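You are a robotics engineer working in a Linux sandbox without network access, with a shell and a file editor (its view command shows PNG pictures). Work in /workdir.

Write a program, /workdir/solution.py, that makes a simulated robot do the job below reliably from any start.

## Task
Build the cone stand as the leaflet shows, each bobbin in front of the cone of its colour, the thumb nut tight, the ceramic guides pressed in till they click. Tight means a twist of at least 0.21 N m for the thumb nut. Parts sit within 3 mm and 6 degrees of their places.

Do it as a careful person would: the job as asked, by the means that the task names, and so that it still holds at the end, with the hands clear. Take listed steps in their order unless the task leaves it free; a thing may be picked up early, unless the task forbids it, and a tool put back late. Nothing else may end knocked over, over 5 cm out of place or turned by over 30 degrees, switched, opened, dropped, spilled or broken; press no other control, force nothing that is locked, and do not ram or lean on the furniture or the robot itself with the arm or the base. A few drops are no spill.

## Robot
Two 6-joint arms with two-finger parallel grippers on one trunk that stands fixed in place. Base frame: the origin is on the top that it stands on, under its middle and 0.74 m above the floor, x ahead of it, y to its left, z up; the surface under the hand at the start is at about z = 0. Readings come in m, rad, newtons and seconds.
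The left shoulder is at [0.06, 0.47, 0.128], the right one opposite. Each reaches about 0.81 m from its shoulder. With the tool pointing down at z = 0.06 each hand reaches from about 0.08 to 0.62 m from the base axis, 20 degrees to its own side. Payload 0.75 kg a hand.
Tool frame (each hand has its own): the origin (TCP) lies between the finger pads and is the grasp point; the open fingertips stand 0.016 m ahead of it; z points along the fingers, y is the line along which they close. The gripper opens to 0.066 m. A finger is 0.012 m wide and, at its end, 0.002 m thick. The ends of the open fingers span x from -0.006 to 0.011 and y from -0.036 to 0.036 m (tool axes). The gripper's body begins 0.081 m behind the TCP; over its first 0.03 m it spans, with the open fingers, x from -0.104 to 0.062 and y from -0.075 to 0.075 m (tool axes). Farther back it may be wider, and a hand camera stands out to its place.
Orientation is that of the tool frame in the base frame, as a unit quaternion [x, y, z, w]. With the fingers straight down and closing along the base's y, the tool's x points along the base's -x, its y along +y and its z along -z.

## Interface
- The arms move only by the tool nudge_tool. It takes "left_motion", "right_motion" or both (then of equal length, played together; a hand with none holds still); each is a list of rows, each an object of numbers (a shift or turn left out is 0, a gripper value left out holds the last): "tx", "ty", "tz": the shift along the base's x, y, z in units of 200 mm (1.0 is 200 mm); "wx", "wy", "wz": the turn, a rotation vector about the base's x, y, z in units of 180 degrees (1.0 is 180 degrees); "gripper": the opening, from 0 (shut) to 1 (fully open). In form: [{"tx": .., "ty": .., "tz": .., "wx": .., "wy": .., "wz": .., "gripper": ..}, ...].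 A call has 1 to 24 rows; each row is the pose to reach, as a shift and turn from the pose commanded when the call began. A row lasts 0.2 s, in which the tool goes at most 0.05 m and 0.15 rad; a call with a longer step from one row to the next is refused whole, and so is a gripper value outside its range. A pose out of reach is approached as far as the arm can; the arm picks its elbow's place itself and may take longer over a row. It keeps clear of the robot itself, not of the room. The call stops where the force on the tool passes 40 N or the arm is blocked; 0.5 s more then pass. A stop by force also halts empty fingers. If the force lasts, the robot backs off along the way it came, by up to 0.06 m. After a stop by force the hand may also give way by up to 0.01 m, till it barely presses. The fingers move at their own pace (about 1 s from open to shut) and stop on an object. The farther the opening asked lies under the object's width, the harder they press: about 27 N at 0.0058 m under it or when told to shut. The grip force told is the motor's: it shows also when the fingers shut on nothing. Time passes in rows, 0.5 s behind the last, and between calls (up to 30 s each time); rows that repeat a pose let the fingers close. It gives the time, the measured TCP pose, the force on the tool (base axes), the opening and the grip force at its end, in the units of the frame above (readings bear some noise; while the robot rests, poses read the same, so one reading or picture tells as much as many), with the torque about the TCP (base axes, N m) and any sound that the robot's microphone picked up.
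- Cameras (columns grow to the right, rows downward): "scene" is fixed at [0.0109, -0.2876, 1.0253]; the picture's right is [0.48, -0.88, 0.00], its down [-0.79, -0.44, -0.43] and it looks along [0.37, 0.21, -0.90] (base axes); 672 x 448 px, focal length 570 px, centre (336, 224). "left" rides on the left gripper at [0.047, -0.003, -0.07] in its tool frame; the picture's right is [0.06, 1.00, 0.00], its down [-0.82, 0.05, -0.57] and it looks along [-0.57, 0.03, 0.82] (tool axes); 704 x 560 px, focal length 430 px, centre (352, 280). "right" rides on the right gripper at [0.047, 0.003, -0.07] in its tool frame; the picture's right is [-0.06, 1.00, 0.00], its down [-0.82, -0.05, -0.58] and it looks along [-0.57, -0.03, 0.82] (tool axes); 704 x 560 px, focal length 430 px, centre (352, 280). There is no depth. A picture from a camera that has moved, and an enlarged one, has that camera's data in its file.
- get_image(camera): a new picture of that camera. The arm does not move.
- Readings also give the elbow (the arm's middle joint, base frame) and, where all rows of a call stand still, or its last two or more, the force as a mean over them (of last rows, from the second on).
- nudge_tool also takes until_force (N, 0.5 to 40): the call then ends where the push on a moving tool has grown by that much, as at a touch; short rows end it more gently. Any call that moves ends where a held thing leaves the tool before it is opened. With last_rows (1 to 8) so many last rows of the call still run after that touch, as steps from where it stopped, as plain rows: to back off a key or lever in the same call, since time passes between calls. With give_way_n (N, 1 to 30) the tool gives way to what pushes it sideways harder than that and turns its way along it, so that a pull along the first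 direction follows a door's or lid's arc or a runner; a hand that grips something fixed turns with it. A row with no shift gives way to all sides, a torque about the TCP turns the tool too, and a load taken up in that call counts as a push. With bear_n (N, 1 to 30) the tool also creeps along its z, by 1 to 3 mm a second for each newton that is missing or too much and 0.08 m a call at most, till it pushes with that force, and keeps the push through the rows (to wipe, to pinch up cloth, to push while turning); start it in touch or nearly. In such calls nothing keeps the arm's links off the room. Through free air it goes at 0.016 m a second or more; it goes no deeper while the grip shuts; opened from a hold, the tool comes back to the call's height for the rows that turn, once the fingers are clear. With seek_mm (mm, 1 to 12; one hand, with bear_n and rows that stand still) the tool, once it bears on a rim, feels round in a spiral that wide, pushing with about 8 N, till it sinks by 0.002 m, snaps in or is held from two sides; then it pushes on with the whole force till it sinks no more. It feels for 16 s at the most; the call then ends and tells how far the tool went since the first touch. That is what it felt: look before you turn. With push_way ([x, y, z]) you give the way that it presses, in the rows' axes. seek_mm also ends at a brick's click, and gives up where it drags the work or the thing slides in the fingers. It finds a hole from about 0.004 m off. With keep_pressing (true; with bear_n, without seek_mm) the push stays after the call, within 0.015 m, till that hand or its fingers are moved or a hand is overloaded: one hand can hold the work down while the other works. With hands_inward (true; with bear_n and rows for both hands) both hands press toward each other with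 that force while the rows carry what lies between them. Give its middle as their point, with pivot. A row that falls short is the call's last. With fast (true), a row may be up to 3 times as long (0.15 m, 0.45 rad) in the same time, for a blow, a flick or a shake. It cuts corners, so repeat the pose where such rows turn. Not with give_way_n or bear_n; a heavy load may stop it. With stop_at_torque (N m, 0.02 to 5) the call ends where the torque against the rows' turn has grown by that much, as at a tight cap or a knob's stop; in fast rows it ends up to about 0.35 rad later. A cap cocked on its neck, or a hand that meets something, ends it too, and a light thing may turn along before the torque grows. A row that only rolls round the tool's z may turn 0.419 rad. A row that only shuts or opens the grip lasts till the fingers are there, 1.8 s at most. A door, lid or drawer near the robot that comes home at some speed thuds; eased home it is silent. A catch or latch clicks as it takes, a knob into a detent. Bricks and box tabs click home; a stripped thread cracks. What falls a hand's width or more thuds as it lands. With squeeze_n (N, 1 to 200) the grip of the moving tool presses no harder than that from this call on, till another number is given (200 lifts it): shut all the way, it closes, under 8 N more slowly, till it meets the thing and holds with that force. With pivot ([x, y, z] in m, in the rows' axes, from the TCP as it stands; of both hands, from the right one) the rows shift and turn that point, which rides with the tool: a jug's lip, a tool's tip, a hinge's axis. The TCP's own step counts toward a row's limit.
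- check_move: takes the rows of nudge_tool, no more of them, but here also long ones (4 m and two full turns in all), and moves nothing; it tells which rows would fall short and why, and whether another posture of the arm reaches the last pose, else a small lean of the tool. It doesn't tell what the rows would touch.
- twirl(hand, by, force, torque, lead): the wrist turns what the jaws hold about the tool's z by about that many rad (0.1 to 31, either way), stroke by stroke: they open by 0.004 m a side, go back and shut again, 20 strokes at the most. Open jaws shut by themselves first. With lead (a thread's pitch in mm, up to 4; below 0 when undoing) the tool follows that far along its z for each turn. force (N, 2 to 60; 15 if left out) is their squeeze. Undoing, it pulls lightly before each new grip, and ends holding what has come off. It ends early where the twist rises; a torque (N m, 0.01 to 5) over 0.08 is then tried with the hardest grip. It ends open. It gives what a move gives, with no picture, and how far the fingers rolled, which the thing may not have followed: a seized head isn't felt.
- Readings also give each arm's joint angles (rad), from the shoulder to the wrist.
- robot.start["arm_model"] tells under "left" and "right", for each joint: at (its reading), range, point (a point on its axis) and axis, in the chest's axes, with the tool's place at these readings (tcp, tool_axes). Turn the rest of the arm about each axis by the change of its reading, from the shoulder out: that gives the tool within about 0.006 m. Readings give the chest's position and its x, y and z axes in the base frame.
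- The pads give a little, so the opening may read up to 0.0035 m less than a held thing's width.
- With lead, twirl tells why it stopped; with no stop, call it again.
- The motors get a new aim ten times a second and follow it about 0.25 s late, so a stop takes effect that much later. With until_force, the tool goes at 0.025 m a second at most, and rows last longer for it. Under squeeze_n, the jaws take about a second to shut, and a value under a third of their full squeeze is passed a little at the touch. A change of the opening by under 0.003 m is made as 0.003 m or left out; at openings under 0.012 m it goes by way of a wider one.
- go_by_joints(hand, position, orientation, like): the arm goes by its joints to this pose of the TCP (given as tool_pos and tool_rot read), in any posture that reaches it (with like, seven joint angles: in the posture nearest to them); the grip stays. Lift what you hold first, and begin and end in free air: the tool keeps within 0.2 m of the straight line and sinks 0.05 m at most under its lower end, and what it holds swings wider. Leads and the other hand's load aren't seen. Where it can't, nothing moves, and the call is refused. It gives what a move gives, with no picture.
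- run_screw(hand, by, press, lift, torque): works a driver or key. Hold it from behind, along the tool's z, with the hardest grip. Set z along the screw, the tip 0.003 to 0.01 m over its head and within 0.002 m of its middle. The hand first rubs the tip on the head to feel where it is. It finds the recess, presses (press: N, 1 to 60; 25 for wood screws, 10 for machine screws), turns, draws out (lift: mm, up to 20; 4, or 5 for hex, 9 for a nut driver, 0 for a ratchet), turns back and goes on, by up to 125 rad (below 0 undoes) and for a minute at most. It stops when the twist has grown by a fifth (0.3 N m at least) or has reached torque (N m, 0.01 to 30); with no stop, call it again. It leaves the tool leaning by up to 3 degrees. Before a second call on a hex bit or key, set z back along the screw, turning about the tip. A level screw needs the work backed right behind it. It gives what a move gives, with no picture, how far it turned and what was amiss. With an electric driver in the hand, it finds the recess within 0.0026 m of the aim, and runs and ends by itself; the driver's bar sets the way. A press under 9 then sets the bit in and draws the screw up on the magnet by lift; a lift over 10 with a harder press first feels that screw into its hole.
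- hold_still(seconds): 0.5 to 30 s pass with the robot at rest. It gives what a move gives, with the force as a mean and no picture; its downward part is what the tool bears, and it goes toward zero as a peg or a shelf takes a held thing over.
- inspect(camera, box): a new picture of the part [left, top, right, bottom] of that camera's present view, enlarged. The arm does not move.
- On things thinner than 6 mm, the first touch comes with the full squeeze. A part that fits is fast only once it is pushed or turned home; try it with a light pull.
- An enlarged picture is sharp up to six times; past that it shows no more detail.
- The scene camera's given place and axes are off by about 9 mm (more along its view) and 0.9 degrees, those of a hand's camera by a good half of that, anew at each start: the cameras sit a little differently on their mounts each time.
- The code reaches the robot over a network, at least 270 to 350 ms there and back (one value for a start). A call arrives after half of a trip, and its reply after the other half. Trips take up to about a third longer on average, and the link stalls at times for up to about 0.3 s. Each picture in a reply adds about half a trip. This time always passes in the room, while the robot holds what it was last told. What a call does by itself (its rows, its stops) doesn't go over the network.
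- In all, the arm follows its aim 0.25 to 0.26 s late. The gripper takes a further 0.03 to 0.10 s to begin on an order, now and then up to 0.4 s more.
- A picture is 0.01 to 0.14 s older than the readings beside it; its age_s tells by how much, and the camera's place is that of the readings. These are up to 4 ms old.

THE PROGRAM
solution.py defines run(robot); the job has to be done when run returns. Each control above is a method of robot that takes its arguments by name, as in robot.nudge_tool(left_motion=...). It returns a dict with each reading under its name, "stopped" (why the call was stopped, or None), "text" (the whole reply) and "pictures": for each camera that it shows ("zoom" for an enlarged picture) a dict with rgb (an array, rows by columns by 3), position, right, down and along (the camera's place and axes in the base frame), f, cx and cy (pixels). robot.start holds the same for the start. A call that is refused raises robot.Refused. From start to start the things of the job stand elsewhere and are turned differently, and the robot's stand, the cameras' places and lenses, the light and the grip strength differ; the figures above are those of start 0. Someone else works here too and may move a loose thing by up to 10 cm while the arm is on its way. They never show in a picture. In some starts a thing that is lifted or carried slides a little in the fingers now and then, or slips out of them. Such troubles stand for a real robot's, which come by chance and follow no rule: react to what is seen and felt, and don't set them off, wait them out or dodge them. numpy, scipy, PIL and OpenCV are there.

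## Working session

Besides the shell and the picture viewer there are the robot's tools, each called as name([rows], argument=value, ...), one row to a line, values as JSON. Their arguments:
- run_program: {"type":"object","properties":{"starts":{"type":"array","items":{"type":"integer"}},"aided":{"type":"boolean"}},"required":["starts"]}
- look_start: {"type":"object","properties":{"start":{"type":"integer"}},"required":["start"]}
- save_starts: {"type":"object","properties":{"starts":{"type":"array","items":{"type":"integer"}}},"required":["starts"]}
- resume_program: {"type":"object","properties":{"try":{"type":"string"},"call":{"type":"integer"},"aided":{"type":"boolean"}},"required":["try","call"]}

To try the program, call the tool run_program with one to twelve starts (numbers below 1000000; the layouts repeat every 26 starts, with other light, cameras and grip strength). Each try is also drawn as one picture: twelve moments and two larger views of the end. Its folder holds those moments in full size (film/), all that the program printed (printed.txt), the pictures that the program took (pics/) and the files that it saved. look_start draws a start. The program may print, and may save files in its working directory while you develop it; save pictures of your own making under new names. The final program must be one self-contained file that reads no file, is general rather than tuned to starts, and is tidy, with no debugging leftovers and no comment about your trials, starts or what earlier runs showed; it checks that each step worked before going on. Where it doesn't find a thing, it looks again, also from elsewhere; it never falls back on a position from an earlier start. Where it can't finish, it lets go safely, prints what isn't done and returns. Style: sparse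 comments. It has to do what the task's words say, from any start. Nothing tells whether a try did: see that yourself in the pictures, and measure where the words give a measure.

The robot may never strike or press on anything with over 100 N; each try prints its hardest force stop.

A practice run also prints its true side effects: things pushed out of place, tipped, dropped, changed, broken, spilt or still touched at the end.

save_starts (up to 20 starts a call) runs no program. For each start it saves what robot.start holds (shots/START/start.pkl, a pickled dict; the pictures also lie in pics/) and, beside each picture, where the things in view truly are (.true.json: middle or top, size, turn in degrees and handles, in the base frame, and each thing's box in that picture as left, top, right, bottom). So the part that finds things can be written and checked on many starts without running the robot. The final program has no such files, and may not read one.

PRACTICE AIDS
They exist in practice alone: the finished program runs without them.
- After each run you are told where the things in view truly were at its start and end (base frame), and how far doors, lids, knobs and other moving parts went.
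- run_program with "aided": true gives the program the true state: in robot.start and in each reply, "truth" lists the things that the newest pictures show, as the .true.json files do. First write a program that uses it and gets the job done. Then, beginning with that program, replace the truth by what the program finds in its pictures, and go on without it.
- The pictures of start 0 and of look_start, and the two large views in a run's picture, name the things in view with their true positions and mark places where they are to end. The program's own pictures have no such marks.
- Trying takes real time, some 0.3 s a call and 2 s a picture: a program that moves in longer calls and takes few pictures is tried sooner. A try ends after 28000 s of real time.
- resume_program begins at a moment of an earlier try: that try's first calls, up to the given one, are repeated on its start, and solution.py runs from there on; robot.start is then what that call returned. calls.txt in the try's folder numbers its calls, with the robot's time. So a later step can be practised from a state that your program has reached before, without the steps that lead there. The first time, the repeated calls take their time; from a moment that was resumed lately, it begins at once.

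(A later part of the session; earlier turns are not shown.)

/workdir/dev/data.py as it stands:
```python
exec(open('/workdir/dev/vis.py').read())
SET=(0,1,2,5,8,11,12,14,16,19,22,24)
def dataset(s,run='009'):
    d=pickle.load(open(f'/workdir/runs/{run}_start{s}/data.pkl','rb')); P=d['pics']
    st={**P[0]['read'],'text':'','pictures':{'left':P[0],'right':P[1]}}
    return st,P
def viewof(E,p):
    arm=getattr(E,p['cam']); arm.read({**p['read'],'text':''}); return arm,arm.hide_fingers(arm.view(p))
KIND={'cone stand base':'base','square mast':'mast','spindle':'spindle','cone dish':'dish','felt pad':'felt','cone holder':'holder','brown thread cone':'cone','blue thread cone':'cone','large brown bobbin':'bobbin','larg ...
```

```bash
cd /workdir; cat src/i_plan.py src/j_handle.py
```

```text
# ---------------------------------------------------------------- choosing holds

def heading_of(tool):
    return float(np.arctan2(-tool[0, 1], tool[1, 1]))


def hold_on(part, R, upturned):
    """The tool's pose in the part's axes. The nut is held on the wrist's axis."""
    height = UPTURNED[part.kind] if upturned and part.kind in UPTURNED else HOLDS[part.kind][0]
    return pose(EZ * height * MM - R @ (TIP * (part.kind != 'nut', 1, 1)), R)


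class Seat:
    """Where a part goes on its parent. It meets the parent `entry` above that and is let go `drop` above; in mm."""

    def __init__(self, parent, x, y, z, entry, drop=0.0):
        self.parent, self.local = parent, pose(np.array([x, y, z]) * MM)
        self.entry, self.drop = entry * MM, drop * MM

    def at(self, height=0.0):
        return self.parent.T @ self.local @ pose(EZ * height)

    def beside(self, n):
        """The nth place on a spiral round this seat."""
        other, angle = copy(self), 2.4 * n
        other.local = self.local @ pose(np.array([np.cos(angle), np.sin(angle), 0]) * np.sqrt(n) * 0.9 * MM)
        return other

    def offset(self, part):
        return apply(inv(self.at()), part.T[:3, 3])

    def turn(self, part):
        """By how much the part is turned in the seat, where that makes a difference."""
        period = HOLDS[part.kind][2] * DEG
        return wrap(yaw_of(inv(self.at()) @ part.T), period) if period else 0.0

    def has(self, part):
        lean = angle_between(part.axis, self.at()[:3, 2])
        return norm(self.offset(part)) < 2.6 * MM and max(lean, abs(self.turn(part))) < 5.5 * DEG


class Spot:
    """A free place to lay a part down."""

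    def __init__(self, T, drop=0.0):
        self.T, self.entry, self.drop = T, drop + 0.02, drop

    def at(self, height=0.0):
        return raised(self.T, height)


class Planner(Finder):
    """Chooses how to hold things. A hold that leaves no room for error costs more than is fair."""

    FAIR = 3.5

    def rough_cost(self, arm, tool, rise):
        stretch = max(arm.stretch(tool), arm.stretch(raised(tool, rise)))
        if stretch > 0.588 or tool[2, 2] > -0.45 or abs(tool[2, 1]) > 0.55:
            return np.inf
        away = abs(wrap(heading_of(tool) - arm.bearing(tool[:3, 3])))
        return (0.5 * np.arccos(min(-tool[2, 2], 1)) + abs(tool[2, 1]) + 0.4 * away + 25 * max(stretch - 0.55, 0)
                + self.FAIR * (stretch > 0.582))

    def tight_cost(self, arm, thing, tool, rise, opening):
        """How cramped a grasp is; infinite where the hand can't get there and straight up from there."""
        body = self.room(apply(tool, BODY_POINTS), ignore=[thing])
        tips = self.room(apply(tool, hand_points(opening)[0][len(BODY_POINTS):]), ignore=[thing])
        q = arm.joints_for(tool) if body > 4 * MM and tips > -0.5 * MM else None
        if q is None or arm.joints_for(raised(tool, rise), q) is None:
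            return np.inf
        if any(self.hand_room(arm, raised(tool, h), opening, [thing], q) < -0.5 * MM for h in spaced(0, rise, 0.025)):
            return np.inf
        marginal = body < 8 * MM or q[4] < 0.4 or np.abs(arm.limits - q[:, None]).min() < 0.16
        return (0.3 * max(2 - tips / MM, 0) + 0.06 * max(25 - body / MM, 0) + self.FAIR * marginal + self.ill_luck(tool)
                + 3 * max(0.8 - q[4], 0) + 3 * max(q[4] - 2.0, 0) + 2 * max(abs(q[5]) - 2.6, 0))

    def cheapest(self, arm, thing, T, holds, rise, opening, bound=np.inf):
        """The cost and the best of these holds on a thing at T, if it beats the bound."""
        best = None
        for rough, hold in sorted(((self.rough_cost(arm, T @ h, rise), h) for h in holds), key=lambda c: c[0]):
            if rough >= bound:
                break
            cost = rough + self.tight_cost(arm, thing, T @ hold, rise, min(opening, arm.FULL))
            if cost < bound:
                bound, best = cost, hold
        return (np.inf if best is None else bound), best

    def holds_round(self, part, T, hold):
        """The holds that are the same as this one, as the part looks the same when turned."""
        period = HOLDS[part.kind][2]
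        level = 0 if period else np.arctan2(T[2, 1], T[2, 0]) - np.arctan2(hold[1, 1], hold[0, 1]) + np.pi / 2
        return [flat_pose(0, 0, 0, level + a) @ hold for a in np.arange(0, 360, period or 15) * DEG]

    def way_in(self, arm, part, hold, seat, bound=np.inf):
        T = seat.at(seat.drop)
        return self.cheapest(arm, part, T, self.holds_round(part, T, hold), seat.entry - seat.drop + 0.02,
                             (HOLDS[part.kind][1] + 6) * MM, bound)

    def plan(self, arm, part, T, seat, most):
        """A hold that serves both for taking the part at T and for seating it, or None."""
        leans = [angle_between(pose_[:3, 2], EZ) for pose_ in (T, seat.at())]
        tilts = np.arange(-172.5, 181, 7.5) * DEG
        seated = isinstance(seat, Seat)
        if seated and part.kind == 'nut':
            tilts = tilts[np.abs(tilts) < 10 * DEG]

        def awkward(tilt):
            """The nut is best turned upright, and the camera has to see a part from the side."""
            return seated * (8 * abs(tilt) if part.kind == 'nut' else np.clip(-5 * tilt, 0, 1))

        def least(tilt):
            return 0.5 * sum(abs(abs(tilt) - lean) for lean in leans) + awkward(tilt)

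        rise = self.rise(part, T)
        for spare in (12, 7):
            bound, best = most, None
            for tilt in sorted(tilts, key=least):
                if least(tilt) >= bound or max(abs(abs(tilt) - lean) for lean in leans) > 63 * DEG:
                    continue
                holds = self.holds_round(part, T, hold_on(part, hand_axes(0.0, tilt), T[2, 2] < -0.7))
                cost, hold = self.cheapest(arm, part, T, holds, rise, (HOLDS[part.kind][1] + spare) * MM, bound)
                if hold is not None:
                    cost += awkward(tilt)
                    cost += self.way_in(arm, part, hold, seat, bound - cost)[0]
                    if cost < bound:
                        bound, best = cost, (hold, spare * MM)
            if best:
                return best
        return None

    def rise(self, part, T):
        """How far the part has to be lifted to come free."""
        P = apply(T, part.shape.skin)
        return next((h for h in spaced(0.045, 0.125, 0.01) if self.room(P + EZ * h, ignore=[part]) > 0.008), 0.045)

    def places(self, arm, part):
        """Free places on the trays or the table with room for the part, the handiest first."""
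        grid = [(x, y) for x in spaced(0.15, 0.42, 0.03) for y in spaced(-0.57, 0.33, 0.03)]
        size = min(norm(part.shape.high - part.shape.low) / 2 + 0.015, 0.06)
        disc = np.array([(r * np.cos(a), r * np.sin(a)) for r in spaced(0, size, 0.01) for a in spaced(0, 6, 0.4)])
        given = []
        for place in sorted(np.array(grid), key=lambda p: abs(norm(p - arm.shoulder[:2]) - 0.36) + 0.1 * abs(p[1])):
            level = self.level_at(*place)
            if (all(norm(place - other) > 0.07 for other in given)
                    and self.room(np.c_[place + disc, np.full(len(disc), level + 3 * MM)], ignore=[part]) > 2.5 * MM
                    and all(abs(self.level_at(*p) - level) < MM for p in place + disc[-16:])):
                given.append(place)
                yield (*place, level)

    def standing(self, arm, part, place, drop=0.0):
        return [] if part.kind in SLENDER else [Spot(resting(part.shape, arm.bearing(place), 0, *place), drop)]

    def lying(self, arm, part, place, drop=0.0):
        poses = [resting(part.shape, arm.bearing(place) + turn * DEG, tilt * DEG, *place)
                 for tilt in TILTS.get(part.kind, ()) if 0 < tilt < 180 for turn in (180, 0, 90, -90)]
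        return [Spot(T, drop) for T in poses if self.room(apply(raised(T, 0.008), part.shape.skin), ignore=[part]) > 0.007]

    def stopovers(self, part, seat, most):
        """Spots from which the part can go on: standing ones, then lying ones."""
        arm, upright = part.arm, []
        for place in islice(self.places(arm, part), 4):
            for spot in self.standing(arm, part, place):
                if self.plan(arm, part, spot.T, seat, most):
                    upright.append(spot)
                    yield spot
        for place in islice(self.places(arm, part), 4 * (part.axis[2] < 0.7)):
            for spot in self.lying(arm, part, place)[:2]:
                if any(self.plan(arm, part, spot.T, goal, most) for goal in upright[:1] + [seat]):
                    yield spot

    def choose(self, part, seat, fussy):
        """The arm, hold and goal for the part's next trip: straight to its seat, or to a spot from which it can get there."""
        arms = sorted(self.arms, key=lambda arm: arm is not part.arm)
        for most in (self.FAIR, np.inf) if fussy else (np.inf,):
            for arm in arms[:1 if part.kind == 'nut' else 2]:
                plan = self.plan(arm, part, part.T, seat, most)
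                if plan:
                    return arm, plan, seat
            for spot in self.stopovers(part, seat, most):
                for arm in arms:
                    plan = self.plan(arm, part, part.T, spot, most)
                    if plan:
                        return arm, plan, spot
        raise NoWay(f'no hand can get at the {part.kind}')
# ---------------------------------------------------------------- handling things

class Handler(Planner):
    """Picks things up and sets them into their seats."""

    def __init__(self, robot):
        super().__init__(robot)
        self.worker, self.origin = self.right, None

    def glance(self, arm, thing, *slacks):
        """A close look, in which the thing has to show. It may have moved within the slacks, the least first."""
        view = self.look(arm)
        for slack in slacks or [None]:
            if slack is not None:
                self.recheck(view, thing, slack)
            shown, missing = self.track(view)
            if thing in shown:
                break
        else:
            raise Trouble(f'the {thing.kind} does not show where it should be')
        if self.base in missing and self.base.support < 0.3 < self.in_view(view, self.base):
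            self.base.sought = True
            raise Trouble('the base does not show where it should be')

    def see_load(self, arm):
        """The load may have slid or turned between the fingers."""
        part = arm.load
        pivot = TIP - part.local[:3, 3]
        part.loosen(doubt((0.3, 0.05, 0.3), (0.1, 0.5, 0.1), pivot))
        self.glance(arm, part, doubt((4, 0.3, 4), (3, 12, 3), pivot), doubt((8, 0.5, 12), (5, 25, 5), pivot))

    def jostle(self, thing):
        """What has been touched may have shifted within its play."""
        if thing.large:
            thing.loosen(doubt((0.2, 0.2, 0) if thing is self.base else (1, 1, 0), (0, 0, 0.2)))
        else:
            for other in self.known():
                if other is thing or other.parent is thing:
                    other.loosen(doubt(0.2, (0.4, 0.4, 1.2)))
            if thing.parent is not None:
                self.jostle(thing.parent)

    def lift(self, arm, height, opening=None):
        for share in (1, 0.6, 0.3):
            path = self.lifted(arm, arm.q, arm.tool[2, 3] + share * height)
            if path:
                return arm.follow(path, opening)
        return None

    def pick(self, arm, part, hold, spare):
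        axes, rise = (part.T @ hold)[:3, :3], self.rise(part, part.T)
        slack = doubt((4, 4, 1), 3, part.T[:3, :3] @ part.shape.centre)

        def tool():
            return pose(apply(part.T, apply(hold, TIP)) - axes @ TIP, axes)

        above = max(apply(part.T, part.shape.skin)[:, 2].max() - apply(tool(), TIP)[2], 0) + 0.012
        self.use(arm)
        self.travel(arm, raised(tool(), above + 0.015), min(HOLDS[part.kind][1] * MM + spare + 2 * MM, arm.FULL))
        self.glance(arm, part, slack)
        arm.settle(raised(tool(), above), 1.5 * MM)
        self.glance(arm, part, slack)
        arm.go(tool(), 0.012)
        if norm(gap(tool(), arm.tool)[:3]) > 5 * MM:
            raise Trouble(f'the fingers do not get round the {part.kind}')
        arm.settle(tool())
        self.origin = part.T, part.parent
        self.take_up(arm, part)
        self.jostle(self.origin[1] or self.trays[arm])
        self.lift(arm, rise)

    def take_up(self, arm, part):
        arm.grip(0, squeeze_n=SQUEEZE.get(part.kind, 200))
        if not arm.holds(part):
            raise Trouble(f'the fingers closed to {arm.opening / MM:.0f} mm on the {part.kind}')
        local = inv(arm.tool) @ part.T
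        grip = apply(local, EZ * HOLDS[part.kind][0] * MM)
        local[1, 3] -= grip[1]
        part.reset(arm.hand, local, doubt((1, 0.3, 1), (1.5, 2, 1.5), grip * (1, 0, 1) - local[:3, 3]))
        if part.kind in SQUEEZE:
            part.shape = Squashed(part.shape, local[1, :3], arm.opening / HOLDS[part.kind][1] / MM)
        arm.load = part

    def aim(self, arm, seat, height, axes):
        """The tool pose, near these axes, that has the load in line with its seat and so far above it."""
        part, target = arm.load, seat.at(height)
        R = axes @ part.local[:3, :3]
        R = turn_onto(R[:, 2], target[:3, 2]) @ R
        period = HOLDS[part.kind][2]
        if period:
            R = rot(target[:3, 2] * wrap(rotvec(target[:3, :3] @ R.T) @ target[:3, 2], period * DEG)) @ R
        return pose(target[:3, 3], R) @ inv(part.local)

    def bring(self, arm, seat):
        """Carries the load to just above a seat. Returns the hand's axes there."""
        part, axes = arm.load, None
        for _ in range(3):
            hold = inv(part.local)
            end = self.way_in(arm, part, hold, seat)[1]
            if end is None:
                raise NoWay(f'the {part.kind} cannot be set down as it is held')
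            axes = (seat.at() @ end)[:3, :3]
            self.travel(arm, self.aim(arm, seat, seat.entry + 0.02, axes))
            self.see_load(arm)
            change = gap(inv(part.local), hold)
            if norm(change[:3]) < 4 * MM and norm(change[3:]) < 6 * DEG:
                break
        return axes

    def line_up(self, arm, seat, axes):
        for height in (6, 4, 6, 4):
            arm.go(self.aim(arm, seat, seat.entry + height * MM, axes), 0.008)
            if norm(seat.offset(arm.load)[:2]) < 0.8 * MM:
                break

    def mate(self, arm, seat):
        """Feels the load into its seat: line up, dip in, and where it lands on a rim, look again."""
        part, axes = arm.load, self.bring(arm, seat)
        arm.go(self.aim(arm, seat, seat.entry + 0.01, axes), 0.008)
        depth = max(seat.entry - 0.007, min(seat.drop, seat.entry - 0.006))
        for place in map(seat.beside, [0, *range(9)]):
            self.see_load(arm)
            self.line_up(arm, place, axes)
            arm.go(self.aim(arm, place, depth, axes), 0.004, learn=False)
            if seat.offset(part)[2] < seat.entry - 3 * MM:
                self.see_load(arm)
                if seat.offset(part)[2] < seat.entry - 2.5 * MM and self.slide_home(arm, seat, axes):
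                    return
            self.jostle(seat.parent)
            arm.go(self.aim(arm, place, seat.entry + 0.008, axes), 0.008, learn=False)
        raise Trouble(f'the {part.kind} does not go in')

    def open_width(self, arm, part):
        return min((HOLDS[part.kind][1] + 6) * MM, arm.FULL)

    def lowest(self, arm, seat, axes):
        """The least height over its seat at which the load can be let go with room for the fingers."""
        opening = self.open_width(arm, arm.load)
        return next((height for height in spaced(seat.drop, seat.drop + 0.012, MM)
                     if self.hand_room(arm, self.aim(arm, seat, height, axes), opening) > 0.3 * seat.drop), seat.drop)

    def slide_home(self, arm, seat, axes):
        for extra in (0, 2, 5):
            low = self.lowest(arm, seat, axes)
            if seat.offset(arm.load)[2] < low + 1.5 * MM + 0.2 * seat.drop:
                return True
            arm.go(self.aim(arm, seat, low - extra * MM, axes), 0.01, learn=False)
            self.see_load(arm)
        return seat.offset(arm.load)[2] < self.lowest(arm, seat, axes) + 2.5 * MM

    def let_go(self, arm, T, cov, parent=None):
        part, arm.load = arm.load, None
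        for _ in range(3):
            arm.grip(self.open_width(arm, part))
            if arm.opening > self.open_width(arm, part) - 3 * MM:
                break
            arm.grip(0)
            self.lift(arm, 0.006)
        part.put(T, cov, parent)
        part.shape = SHAPES[part.kind]
        self.lift(arm, max(apply(T, part.shape.skin)[:, 2].max() - apply(arm.tool, TIP)[2], 0) + 0.02)

    def lay_down(self, arm, spot):
        part, axes = arm.load, self.bring(arm, spot)
        arm.go(self.aim(arm, spot, spot.drop + 6 * MM, axes), 0.01)
        arm.go(self.aim(arm, spot, spot.drop, axes), 0.004, learn=False)
        self.let_go(arm, raised(part.T, spot.T[2, 3] - part.T[2, 3]), doubt((2, 2, 1), 3))

    def put_aside(self, arm):
        """Puts the load back into its block, or down on any free place."""
        part = arm.load
        if part.kind in SLENDER:
            home = Seat(self.trays[part.arm], *part.home, SLENDER[part.kind])
            if self.way_in(arm, part, inv(part.local), home)[1] is not None:
                self.mate(arm, home)
                return self.release(arm, part, home)
        for drop in (0, 4 * MM, 10 * MM):
            for place in islice(self.places(arm, part), 8):
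                for spot in self.standing(arm, part, place, drop) + self.lying(arm, part, place, drop):
                    if self.way_in(arm, part, inv(part.local), spot)[1] is not None:
                        return self.lay_down(arm, spot)
        raise NoWay(f'there is no place to lay the {part.kind} down')

    def release(self, arm, part, seat):
        self.let_go(arm, seat.at() @ flat_pose(0, 0, 0, seat.turn(part)), doubt((0.3, 0.3, 1.5), 1.0), seat.parent)
        self.check_seated(arm, part, seat)

    def check_seated(self, arm, part, seat):
        self.jostle(seat.parent)
        self.glance(arm, part, doubt((1, 1, 8), 4))
        if not seat.has(part):
            raise Trouble(f'the {part.kind} sits {norm(seat.offset(part)) / MM:.0f} mm off its place')

    def note_loss(self, arm, seat):
        """A thing that has slipped out is first sought where it would fall to."""
        part, arm.load = arm.load, None
        part.shape = SHAPES[part.kind]
        x, y, _ = part.middle
        for T, parent in (self.origin, (seat.at(), seat.parent)):
            if norm(apply(T, part.shape.centre)[:2] - (x, y)) < 0.015:
                return part.put(T, doubt((2, 2, 3), 2), parent)
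        part.put(resting(part.shape, 0, 0, x, y, self.level_at(x, y)), doubt(5, 5))
        part.known = False

    def recover(self, arm, part, seat):
        """Brings the hand back to free air, holding the part only if it truly is in the fingers."""
        if arm.load:
            arm.grip(0)
            if not arm.holds(part):
                self.note_loss(arm, seat)
        if arm.load:
            self.lift(arm, self.rise(part, part.T))
        else:
            arm.grip(min(max(arm.opening + 6 * MM, (HOLDS[part.kind][1] + 8) * MM), arm.FULL))
            self.lift(arm, 0.05)

    def fetch(self, part, seat):
        """Gets the part into a hand that can seat it. Returns that arm, or None where the part is in its seat."""
        for trip in range(5):
            self.locate(part)
            if seat.has(part):
                return part.put(seat.at() @ flat_pose(0, 0, 0, seat.turn(part)), doubt(0.7, 1.0), seat.parent)
            arm, (hold, spare), goal = self.choose(part, seat, trip < 3)
            self.worker = arm
            self.pick(arm, part, hold, spare)
            if goal is seat:
                return arm
            self.lay_down(arm, goal)
        raise Trouble(f'the {part.kind} cannot be brought into reach')

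    def fit_part(self, part, seat, finish):
        """Seats a part, taking it up again after any mishap."""
        failures, self.worker = 0, part.arm
        for _ in range(10):
            try:
                if self.base.sought:
                    self.locate(self.base)
                if self.worker.load and failures % 2 == 0:
                    self.put_aside(self.worker)
                arm = self.worker if self.worker.load else self.fetch(part, seat)
                if arm:
                    self.mate(arm, seat)
                    finish(arm, part, seat)
                part.fitted = True
                return
            except Trouble as trouble:
                print(f'{trouble}; trying again')
                self.barred.append(self.aimed)
                failures = failures + 1 if self.worker.load else 0
                try:
                    self.recover(self.worker, part, seat)
                except Trouble:
                    self.recover(self.worker, part, seat)
        raise Lost(f'the {part.kind} could not be fitted')
```

```bash
cd /workdir; cat src/k_job.py; cat dev/hook.py
```

```text
# ---------------------------------------------------------------- the job

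# Per kind, in the leaflet's order: parent, places on it, height of the foot, entry and drop.
SEATS = {
    'bobbin': ('base', PINS, PLATE_TOP, 15.9, 0), 'spindle': ('base', BOSSES, PLATE_TOP, 17.9, 0),
    'dish': ('spindle', [(0, 0)] * 2, 17.9, 87.1, 0), 'felt': ('spindle', [(0, 0)] * 2, 21.9, 83.1, 11),
    'holder': ('spindle', [(0, 0)] * 2, 27.9, 77.1, 0), 'cone': ('spindle', [(0, 0)] * 2, 27.9, 77.1, 2),
    'mast': ('base', [SOCKET], PLATE_TOP, 27.9, 0), 'guide arm': ('mast', [(0, 0)], 200, 24.2, 0),
    'washer': ('mast', [(0, 0)], 209, 15.2, 0.5), 'nut': ('mast', [(0, 0)], 213, 12, 8),
    'guide': ('guide arm', ((-68, 0), (68, 0)), 2, 7, 1.5),
}
SIDES = ('brown', 'blue')


class Job(Handler):
    WOUND, UNWOUND = -2.7, 2.4

    def __init__(self, robot):
        super().__init__(robot)
        self.todo = [(kind, side) for kind, seat in SEATS.items() for side in range(len(seat[1]))]
        self.placed = {('base', 0): self.base}
        self.faults = []

    # -- the base

    def base_cost(self, T):
        """How hard it is for the left hand to reach both spindles and for the right to work on top, beside the camera's pole."""
        bosses, socket = apply(T, np.c_[BOSSES, (0, 0)] * MM), apply(T, np.r_[SOCKET, 0] * MM)
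        left = np.linalg.norm((bosses - self.left.shoulder)[:, :2], axis=1).max()
        return left + 4 * max(norm((socket - self.right.shoulder)[:2]) - 0.435, 0) + max(0.2 - socket[0], 2 * (0.152 - bosses[:, 0].min()), 0)

    def slide_route(self):
        """Poses along which the base can slide to its handiest free place. It follows a turn only while it slides."""
        start, cell = self.base.T, 0.006
        rim = Box((-120, -65, 0), (120, 65, 0)).skin(0.015)
        rim = rim[(np.abs(rim[:, :2]) > (0.119, 0.064)).any(1)]
        grid = np.mgrid[0:0.58:cell, -0.42:0.2:cell]
        P = np.c_[grid.reshape(2, -1).T, np.full(grid[0].size, 0.007)]
        free = [self.fixed_room(P)] + [t.shape.distance(apply(inv(t.T), P)) for t in self.known() if t is not self.base]
        free = np.min(free, 0).reshape(grid[0].shape)

        def room(T):
            return map_coordinates(free, (apply(T, rim)[:, :2] + (0, 0.42)).T / cell, order=1).min()

        least = min(0.012, room(start) - MM)
        ends = [flat_pose(x, y, start[2, 3], yaw_of(start) + turn * DEG) for x in spaced(0.16, 0.3, 0.01)
                for y in spaced(-0.17, 0.0, 0.01) for turn in range(-50, 51, 10)]
        vias = [np.array([x, start[1, 3] + y]) for x in np.r_[start[0, 3], 0.17:0.39:0.03] for y in (0, -0.02, 0.02)]
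        for end in sorted(ends, key=lambda T: self.base_cost(T) + 0.025 * norm(gap(T, start)[3:])):
            if room(end) < 0.015:
                continue
            turn, (a, b) = gap(end, start)[5], (start[:2, 3], end[:2, 3])
            for via in sorted(vias, key=lambda p: norm(p - a) + norm(b - p)):
                marks = np.cumsum([0, norm(via - a) + 1e-6, norm(b - via) + 1e-6])
                if marks[2] > 0.3 * abs(turn):
                    way = [flat_pose(*[np.interp(s, marks, c) for c in zip(a, via, b)], start[2, 3], yaw_of(start) + turn * s / marks[2])
                           for s in spaced(0, marks[2], 0.008)[1:]]
                    if all(room(T) > least for T in way):
                        return way
        return [start]

    def slide_base(self, way):
        """The base is too heavy to lift, so it is slid by its socket."""
        arm, base = self.right, self.base
        holds = [pose(np.r_[SOCKET, 24] * MM - R @ TIP, R) for tilt in (0, 10, 20, 30) for heading in (0, 90, 180, 270)
                 for R in [hand_axes(heading * DEG, tilt * DEG)]]
        costs = [self.cheapest(arm, None, base.T, [h], 0.05, 0.044)[0]
                 + max(self.cheapest(arm, base, T, [h], 0.05, 0.044)[0] for T in way[::-4]) for h in holds]
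        if np.isinf(min(costs)):
            raise NoWay('the hand cannot get at the base')
        hold = holds[np.argmin(costs)]
        self.use(arm)
        self.travel(arm, raised(base.T @ hold, 0.04), 0.044)
        self.glance(arm, base)
        arm.go(base.T @ hold, 0.012)
        arm.settle(base.T @ hold)
        arm.grip(0, squeeze_n=200)
        if abs(arm.opening - 0.028) > 4 * MM:
            raise Trouble('the fingers missed the socket')
        hold, lead = inv(base.T) @ arm.tool, np.zeros(6)
        try:
            for T in way[3::4] + way[-1:]:
                goal = shifted(raised(T @ hold, 0.007), lead)
                if arm.go(goal, 0.008, learn=False) or not 0.024 < arm.opening < 0.032:
                    break
                lead = np.clip(gap(goal, arm.tool), -0.014, 0.014) * (1, 1, 0, 0, 0, 1)
        finally:
            arm.follow([arm.q], learn=False)
            T = arm.tool @ inv(hold)
            base.put(flat_pose(T[0, 3], T[1, 3], base.T[2, 3], yaw_of(T)), doubt((4, 4, 0.5), (0.1, 0.1, 4)))
        self.open_and_rise(arm, 0.046)

    def open_and_rise(self, arm, opening):
        arm.grip(opening)
        self.lift(arm, 0.06)

    def place_base(self):
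        self.locate(self.base)
        for _ in range(4):
            way = self.slide_route()
            if self.base_cost(self.base.T) < self.base_cost(way[-1]) + 0.025:
                return
            try:
                self.slide_base(way)
            except Trouble as trouble:
                print(f'{trouble}; trying again')
                self.open_and_rise(self.right, 0.05)
            self.locate(self.base)

    # -- the thumb nut

    def turn_nut(self, arm, angle, push=0.0, **options):
        stud, start = pose(arm.load.T[:3, 3], self.placed['mast', 0].T[:3, :3]), raised(arm.tool, -push)
        path = [arm.q]
        for a in spaced(0, angle, 0.14)[1:]:
            q = arm.joints_for(stud @ flat_pose(0, 0, -a * PITCH / (2 * np.pi), -a) @ inv(stud) @ start, path[-1])
            if q is None:
                break
            path.append(q)
        return arm.follow(path[1:] or path, learn=False, idle=0.02, **options)

    def leave_nut(self, arm, nut, seat):
        height, arm.load = seat.offset(nut)[2], None
        arm.grip(0.043)
        nut.put(seat.at(height), doubt((0.3, 0.3, 1.5), 1), seat.parent)
        self.jostle(seat.parent)

    def start_nut(self, arm, nut, seat):
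        """Bears down and turns, so that the thread catches before the nut is let go."""
        def bear_down():
            arm.go(self.aim(arm, seat, 3.5 * MM, arm.tool[:3, :3]), 0.004, learn=False)

        try:
            bear_down()
            self.turn_nut(arm, min(self.UNWOUND - arm.q[5], np.pi), 3 * MM, stop_at_torque=0.15)
            if seat.offset(nut)[2] > seat.drop:
                bear_down()
        except Trouble as trouble:
            print(trouble)
        self.leave_nut(arm, nut, seat)

    def regrip_nut(self, arm, nut, seat):
        arm.follow([np.r_[arm.q[:5], a] for a in spaced(arm.q[5], self.WOUND, 0.14)])
        self.glance(arm, nut, doubt((2, 2, 3), 2))
        axes = turn_onto(arm.tool[:3, 2], -seat.parent.axis) @ arm.tool[:3, :3]
        arm.settle(pose(nut.at(z=HOLDS['nut'][0]) - axes[:, 2] * TIP[2], axes), 0.7 * MM)
        self.take_up(arm, nut)

    def tighten(self, arm):
        """Turns on in small steps till the twist is ample or the fingers slip. Returns the twist read."""
        twists = [0.0, 0.0]
        for _ in range(12):
            self.turn_nut(arm, 0.045)
            twists.append(-arm.twist)
            if min(twists[-2:]) > 0.38:
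                break
        return float(np.mean(sorted(twists)[-2:]))

    def screw_down(self, nut, seat):
        """Returns the twist that the seated nut was given, less the wrist's own friction."""
        arm, drags, twists, mishaps = self.right, [0.05], [], 0
        for _ in range(24):
            try:
                self.regrip_nut(arm, nut, seat)
                if not self.turn_nut(arm, self.UNWOUND - arm.q[5], stop_at_torque=0.13):
                    drags.append(-arm.twist)
                elif seat.offset(nut)[2] < 2.5 * MM:
                    twists.append(self.tighten(arm) - np.median(drags))
                self.leave_nut(arm, nut, seat)
                if max(twists, default=0) > 0.26 or sum(t > 0.15 for t in twists) == 3:
                    break
            except Trouble as trouble:
                print(f'{trouble}; trying again')
                if arm.load:
                    self.leave_nut(arm, nut, seat)
                self.open_and_rise(arm, 0.05)
                mishaps += 1
                if mishaps == 3:
                    raise
        self.open_and_rise(arm, 0.043)
        return max(twists, default=0)

    def fit_nut(self, nut, seat):
        for _ in range(3):
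            if nut.parent is not seat.parent or not nut.known:
                self.fit_part(nut, seat, self.start_nut)
            try:
                twist = self.screw_down(nut, seat)
                self.check_seated(self.right, nut, seat)
                if twist < 0.21:
                    self.faults.append(f'the thumb nut is not tight ({twist:.2f} N m)')
                return
            except Trouble as trouble:
                print(f'{trouble}; trying again')
                nut.fitted = False
                self.locate(nut)
        raise Lost('the thumb nut could not be screwed down')

    # -- the guides

    def press(self, arm, guide, seat):
        """Presses on the guide with shut fingertips till it clicks. The mast leans that way under the push."""
        outwards = unit(seat.at()[:3, 3] - seat.parent.at(z=2))
        crown, nail = seat.at(guide.shape.high[2]), np.array([4, 0, 16.7]) * MM
        for step in (180, 15):
            holds = [pose(-R @ nail, R) for tilt in (0, 8, 15) for heading in range(0, 360, step)
                     for R in [hand_axes(heading * DEG, tilt * DEG)]]
            hold = self.cheapest(arm, guide, crown, holds, 0.025, 0.02)[1]
            if hold is not None:
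                break
        else:
            raise NoWay('the fingers cannot get at the guide')

        def tool(height):
            return seat.at(guide.shape.high[2] + height) @ hold

        self.travel(arm, tool(0.018), 0.025)
        self.glance(arm, guide, doubt((1, 1, 3), 2))
        arm.grip(0, squeeze_n=200)
        arm.settle(tool(0.005))
        snaps, rest = arm.snaps, arm.force[2]
        for depth in spaced(0.004, 0.032, 0.004):
            stopped = arm.go(pose(outwards * min(0.3 * depth, 0.005)) @ tool(-depth), 0.003, learn=False)
            if stopped or arm.snaps > snaps or arm.force[2] - rest > 30:
                break
        arm.go(tool(0.015), 0.008, learn=False)
        self.jostle(seat.parent)
        self.lift(arm, 0.01, 0.025)

    def fit_guide(self, guide, seat):
        def snaps():
            return self.left.snaps + self.right.snaps

        before = snaps()
        for _ in range(4):
            if guide.parent is not seat.parent or not guide.known:
                self.fit_part(guide, seat, self.release)
            try:
                if snaps() == before:
                    self.press(self.worker, guide, seat)
                    self.check_seated(self.worker, guide, seat)
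                if snaps() > before:
                    return
            except Trouble as trouble:
                print(f'{trouble}; trying again')
                self.lift(self.worker, 0.04)
                guide.fitted = False
                self.locate(guide)
                guide.fitted = guide.parent is seat.parent
        self.faults.append('a ceramic guide has not clicked home')

    # -- step by step

    def part_for(self, kind, side):
        loose = [t for t in self.things if t.kind == kind and not t.fitted]
        if len(COLOURS[kind]) == 1:
            return loose[0]
        for _ in range(3):
            match = [t for t in loose if t.colour == SIDES[side]]
            if len(match) == 1:
                return match[0]
            for thing in loose:
                thing.colour = None
                self.locate(thing)
        raise Lost(f'no {SIDES[side]} {kind} can be told')

    def step(self, kind, side):
        parent, places, z, entry, drop = SEATS[kind]
        seat = Seat(self.placed[parent, side if parent == 'spindle' else 0], *places[side], z, entry, drop)
        part = self.part_for(kind, side)
        if kind == 'nut':
            self.fit_nut(part, seat)
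        elif kind == 'guide':
            self.fit_guide(part, seat)
        else:
            self.fit_part(part, seat, self.release)
        self.placed[kind, side] = part

    def build(self):
        while self.todo:
            self.step(*self.todo[0])
            self.todo.pop(0)

    def withdraw(self):
        """Lays down what is still held and takes both hands clear."""
        for arm in sorted(self.arms, key=lambda arm: arm.parked):
            for action in (self.put_aside, self.park) if arm.load else (self.park,):
                try:
                    action(arm)
                except Trouble as trouble:
                    print(trouble)


def run(robot):
    job = Job(robot)
    try:
        job.survey()
        job.place_base()
        job.build()
    except (Trouble, Lost) as trouble:
        print(f'Stopped: {trouble}')
    job.withdraw()
    undone = job.faults + [f'{kind} {side + 1} is not fitted' for kind, side in job.todo]
    print('Not done: ' + '; '.join(undone) if undone else 'The cone stand is built.')
"""development only: logging, overlays and checkpoints"""
import os,pickle,time,sys,builtins,traceback
_LOG=open('log.txt','w')
def say(*a):
    builtins.print(*[np.round(x,2) if isinstance(x,(np.ndarray,float)) else x for x in a],file=_LOG,flush=True)
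_N=[0]
def print(*a):
    builtins.print(f'[{_N[0]}]',*a,flush=True); say('!!',*a)
class Rec:
    def __init__(s,robot): s.r=robot; s.start=robot.start; s.Refused=robot.Refused; s.n=0
    def __getattr__(s,name):
        f=getattr(s.r,name)
        def call(**k):
            r=f(**k); s.n+=1; _N[0]=s.n
            if r.get('truth'): s.truth=r['truth']
            if r['stopped'] or r.get('heard'):
                msg=f">> {name} {str(r['stopped'])[:75]} {r.get('heard')}"
                if 'torque grew' in msg or r.get('heard')=='snap': say(s.n,msg)
                else: print(msg)
            return r
        return call
    def __getstate__(s): return {'n':s.n}
    def __setstate__(s,d): s.__dict__.update(d)
def _overlay(view,fit,text):
    im=(255*(view.rgb[:,:,::-1]/255.)**.8).astype(np.uint8)
    if fit is not None and hasattr(fit,'uv'):
        for p,mm in zip(fit.uv,fit.match): cv2.circle(im,(int(p[0]*16),int(p[1]*16)),14,(0,255,0) if mm>.5 else (255,0,255),-1,cv2.LINE_AA,4)
    im=np.ascontiguousarray(im[::-1,::-1]); cv2.putText(im,text,(4,18),0,.55,(0,255,255),1,cv2.LINE_AA); return im
np.set_printoptions(linewidth=200,suppress=True)
os.makedirs('ov',exist_ok=True); os.makedirs('ck',exist_ok=True)
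def wrap_method(cls,name):
    def deco(f):
        old=getattr(cls,name); setattr(cls,name,lambda self,*a,**k:f(old,self,*a,**k))
    return deco
@wrap_method(Eyes,'__init__')
def _(old,self,robot): old(self,Rec(robot)); self.last_fit=(0,0)
@wrap_method(Eyes,'picture')
def _(old,self,arm,box=None):
    p=old(self,arm,box); self.pic=self.robot.n
    cv2.imwrite(f'ov/{self.pic:04d}.jpg',np.ascontiguousarray(p['rgb'][::-1,::-1,::-1]))
    return p
@wrap_method(Eyes,'accept')
def _(old,self,fit):
    old(self,fit); cv2.imwrite(f'ov/{self.pic:04d}.jpg',_overlay(fit.view,fit,f'{self.pic} {fit.score:.2f} z{norm(fit.z):.1f}'))
    self.last_fit=(fit.score,norm(fit.z))
@wrap_method(Eyes,'track')
def _(old,self,view,*a,**k):
    t=time.process_time(); shown,missing=old(self,view,*a,**k)
    say(f'  [{self.pic}] track %.2f z%.1f {time.process_time()-t:.1f}s'%self.last_fit,' '.join(f'{x.kind[:4]}{x.support*100:.0f}' for x in shown),*[f'MISS {x.kind} {x.support:.2f}' for x in missing])
    return shown,missing
@wrap_method(Eyes,'doubt_all')
def _(old,self,view,anchors):
    say(f'  [{self.pic}] wide try',[(a.kind,round(a.support,2)) for a in anchors]); old(self,view,anchors)
@wrap_method(Eyes,'recheck')
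def _(old,self,view,thing,slack):
    T=thing.local.copy(); old(self,view,thing,slack); d=gap(thing.local,T)
    if norm(d)>1e-9: say(f'  [{self.pic}] recheck moved',thing.kind,d[:3]*1e3,d[3:]/DEG,'score %.2f'%self.last_fit[0])
@wrap_method(Eyes,'trials')
def _(old,self,view,thing,centre,radius):
    t=time.process_time(); r=old(self,view,thing,centre,radius)
    say(f'   [{self.pic}] trials {thing.kind} r{radius} {time.process_time()-t:.1f}s',[(round(x[0],2),round(angle_between(x[3].bodies[0].T[:3,2],EZ)/DEG)) for x in r[:4]]); return r
@wrap_method(Eyes,'hunt')
def _(old,self,view,thing,centre,radius,*a,**k):
    ok=old(self,view,thing,centre,radius,*a,**k)
    if ok: say(f'  [{self.pic}] FOUND {thing.kind}',np.round(thing.middle*1e3),'tilt',round(angle_between(thing.axis,EZ)/DEG),thing.colour)
    return ok
def _register():
    import types
    m=types.ModuleType('sol'); m.__dict__.update(globals()); sys.modules['sol']=m
    for v in list(globals().values()):
        if isinstance(v,type) and v.__module__==_register.__module__: v.__module__='sol'
    return m
def checkpoint(job,name):
    _register()
    pickle.dump(job,open(f'ck/{job.robot.n:04d}_{name}.pkl','wb')); say(f'== checkpoint {name} call {job.robot.n} cpu {time.process_time():.0f} {time.strftime("%H:%M:%S")}')
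def restore(robot,path):
    _register(); job=pickle.load(open(path,'rb')); n=job.robot.n
    job.robot=Rec(robot); job.robot.n=_N[0]=n
    for a in job.arms: a.robot=job.robot
    for t in job.things: t.shape=SHAPES[t.kind]
    return job
@wrap_method(Planner,'choose')
def _(old,self,part,seat,f):
    t=time.process_time(); r=old(self,part,seat,f); h=r[1][0]
    say(f'plan {part.kind} {r[0].name} {type(r[2]).__name__} tilt {np.arctan2(-h[2,0],-h[2,2])/DEG:.0f} take {heading_of(part.T@h)/DEG:.0f} at',np.round(part.middle*1e3),f'{time.process_time()-t:.1f}s')
    return r
@wrap_method(Arm,'go')
def _(old,self,goal,*a,**k):
    s=old(self,goal,*a,**k); d=gap(self.tool,goal)
    say(f'      {self.robot.n} go miss {np.round(d[:3]*1e3,1)} {np.round(d[3:]/DEG,1)} F {np.round(self.force)} {np.round(self.opening*1e3,1)}'); return s
@wrap_method(Arm,'grip')
def _(old,self,*a,**k):
    old(self,*a,**k); say(f'  {self.robot.n} grip {self.opening*1e3:.1f}')
@wrap_method(Seat,'offset')
def _(old,self,part):
    o=old(self,part); say(f'    off {np.round(o*1e3,1)} tilt {angle_between(part.axis,self.at()[:3,2])/DEG:.1f}'); return o
@wrap_method(Job,'turn_nut')
def _(old,self,arm,*a,**k):
    s=old(self,arm,*a,**k); say(f'    turn q5 {arm.q[5]:.2f} twist {arm.twist:.2f}'); return s
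@wrap_method(Job,'screw_down')
def _(old,self,*a,**k):
    s=old(self,*a,**k); print(f'twist {s:.2f}'); return s
@wrap_method(Job,'step')
def _(old,self,kind,side):
    checkpoint(self,f'{kind}{side}'.replace(' ','')); old(self,kind,side)
@wrap_method(Job,'place_base')
def _(old,self):
    checkpoint(self,'base'); old(self); say('base',self.base.T[:3,3]*1e3,yaw_of(self.base.T)/DEG,self.base_cost(self.base.T))
def resume(robot,path):
    job=restore(robot,path)
    try:
        if path.endswith('base.pkl'): job.place_base()
        job.build()
    except (Trouble,Lost) as trouble: print(f'Stopped: {trouble}')
    job.withdraw(); print('undone',job.faults,job.todo)
```

```bash
cd /workdir; cat dev/sim.py; cat dev/edit.py; cat dev/build.py
```

```text
"""kinematic dry run: no pictures, perfect belief; tests planning and routing"""
exec(open('/workdir/dev/vis.py').read()); sys.path.insert(0,'/workdir/dev'); from lay import truth
exec(open('/workdir/dev/data.py').read().split('def dataset')[0].split('\n',1)[1]); 
KIND={'cone stand base':'base','square mast':'mast','spindle':'spindle','cone dish':'dish','felt pad':'felt','cone holder':'holder','brown thread cone':'cone','blue thread cone':'cone','large brown bobbin':'bobbin','large blue bobbin':'bobbin','guide arm':'guide arm','thick washer':'washer','thumb nut':'nut'}
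rng=np.random.default_rng(0); OUT=[]; J=None
def follow(self,path,grip=None,learn=True,**k):
    if grip is not None: self.opening=grip
    if learn:
        r=min(J.way_room(self,q,self.opening) for q in path[len(path)//6:len(path)*5//6+1]) if len(path)>8 else 1
        if r<-0.003 and J.moving: OUT.append(f'HIT{r*1e3:.0f}')
    self.q=path[-1]+rng.normal(size=6)*.0007; self.parked=False; self.command=self.fk(self.q)
def grip(self,opening,**k): self.opening=opening if opening>0 else J.width
Arm.follow=follow; Arm.grip=grip
class V: pass
class Dry(Job):
    moving=False; width=.028
    def refresh(s,arm): v=V(); v.shown=list(s.things); return v
    def glance(s,*a): pass
    def travel(s,*a):
        s.moving=True
        try: return super().travel(*a)
        finally: s.moving=False
    def see_load(s,arm):
        if rng.random()<.15: arm.load.local=pose(TIP)@shifted(np.eye(4),rng.normal(size=6)*[.001,0,.001,0,.03,0])@pose(-TIP)@arm.load.local
    def take_up(s,arm,part): s.width=HOLDS[part.kind][1]*MM; super().take_up(arm,part)
    def choose(s,part,seat,f):
        t=time.time(); r=super().choose(part,seat,f); h=r[1][0]
        OUT.append(f'{part.kind[:3]}{np.arctan2(-h[2,0],-h[2,2])/DEG:.0f}'+('' if r[0] is part.arm else '*')+('' if r[2] is seat else '>up' if r[2].T[2,2]>.9 else '>lie')+('' if r[1][1]>.01 else 't')+(f'({time.time()-t:.0f}s)' if time.time()-t>5 else ''))
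        return r
    def screw_down(s,nut,seat): nut.put(seat.at(),doubt(0),seat.parent); s.open_and_rise(s.right,.043); return .3
    def press(s,arm,g,seat): super().press(arm,g,seat); arm.snaps+=1
    def slide_base(s,way): s.width=.028; super().slide_base(way); s.base.put(way[-1],doubt(0)); OUT.append(f'slide{len(way)*8}')
def print_(*a): OUT.append('['+' '.join(map(str,a)).replace('; trying again','')+']')
import builtins; print=print_
def world(s):
    global J
    st=pickle.load(open(f'/workdir/shots/{s}/start.pkl','rb')); J=Dry(Fake(st))
    T=truth(s); g=lambda n:[t for t in T if n in t['name']]
    b=g('base')[0]; J.base.put(flat_pose(*b['centre'][:2],0,b['yaw']*DEG),doubt(0)); J.base.arm=J.right
    sp=sorted(g('spindle'),key=lambda t:t['centre'][0])[0]; L=flat_pose(*sp['centre'][:2],0,(sp['yaw']-90)*DEG)@pose((0,.09,0))
    m=g('mast')[0]; R=flat_pose(*m['centre'][:2],0,(m['yaw']+90)*DEG)@pose((-.075,.07,0))
    used=set()
    for arm,X in ((J.left,L),(J.right,R)):
        tray=J.trays[arm]; tray.put(X,doubt(0)); tray.arm=arm; rest=[]
        for n,(kind,x,y,z,turn) in enumerate(TRAYS[tray.kind]):
            p=J.add(kind); p.arm=arm; p.home=(x,y,z); p.put(X@flat_pose(x*MM,y*MM,z*MM,turn*DEG),doubt(0),tray); p.colour=SIDES[n%2] if kind=='cone' else SIDES[1-n%2]
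            c=[i for i,t in enumerate(T) if KIND.get(t['name'])==kind and norm(t['centre']-p.middle)<.005]
            if c: used.add(c[0])
            else: rest.append(p)
        for p in rest:
            c=[i for i,t in enumerate(T) if KIND.get(t['name'])==p.kind and i not in used]
            if c:
                t=T[c[0]]; used.add(c[0])
                if t['tilt']>60: p.put(resting(p.shape,rng.uniform(-3.14,3.14),TILTS[p.kind][1]*DEG,*t['centre'][:2],J.level_at(*t['centre'][:2])),doubt(0))
                else: p.put(pose(t['centre']-p.shape.centre),doubt(0))
    J.back=max(J.back,max(apply(t.T,t.shape.skin)[:,0].max() for t in J.known())+.005)
    for a in J.arms: a.follow(J.lifted(a,a.q,.26) or [a.q],a.FULL)
    return J
def scatter(p,reach=.1,lie=.6):
    for _ in range(200):
        x,y=p.middle[:2]+rng.uniform(-reach,reach,2); tilts=TILTS.get(p.kind,(0,)); tilt=rng.choice(tilts[1:]) if len(tilts)>1 and (rng.random()<lie or p.kind in SLENDER) else 0
        T=resting(p.shape,rng.uniform(-3.14,3.14),tilt*DEG,x,y,J.level_at(x,y))
        if J.room(apply(T,p.shape.skin)+EZ*.002,ignore=[p])>.0015: p.put(T,doubt(0)); OUT.append(f'<{p.kind} {x:.2f} {y:.2f} {tilt:.0f}>'); return
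if __name__=='__main__':
  mode=sys.argv[1]; rng=np.random.default_rng(int(sys.argv[2]))
  for s in [int(a) for a in sys.argv[3:]] or range(26):
    t0=time.time(); OUT.clear(); world(s)
    loose=[t for t in J.things if not t.large]
    if mode=='g':
        for p in loose:
            if p.kind in('guide','holder'): scatter(p,.1,.8)
    if mode=='r':
        for i in rng.permutation(len(loose))[:4]: scatter(loose[i],.12)
    try: J.place_base(); OUT.append(f'c{J.base_cost(J.base.T):.2f}'); J.build()
    except (Lost,Trouble) as e: OUT.append(f'STOP {e}')
    J.withdraw()
    o=[x for i,x in enumerate(OUT) if i==0 or x!=OUT[i-1] or x[0]!='[']
    builtins.print(s,f'{time.time()-t0:.0f}s',*o,flush=True)
def sub(path, old, new, count=1):
    path='/workdir/src/'+path if '/' not in path else path
    s=open(path).read()
    assert s.count(old)>=1, (path, old)
    open(path,'w').write(s.replace(old,new,count))
def between(path,a,b,new):
    path='/workdir/src/'+path if '/' not in path else path
    s=open(path).read(); i=s.index(a); j=s.index(b,i) if b else len(s)
    open(path,'w').write(s[:i]+new+s[j:])
import glob,sys
src='\n\n'.join(open(f).read() for f in sorted(glob.glob('/workdir/src/*.py')))
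if len(sys.argv)>1:
    src+='\n\n'+'\n'.join(open(a).read() for a in sys.argv[1:])
open('/workdir/solution.py','w').write(src)
```

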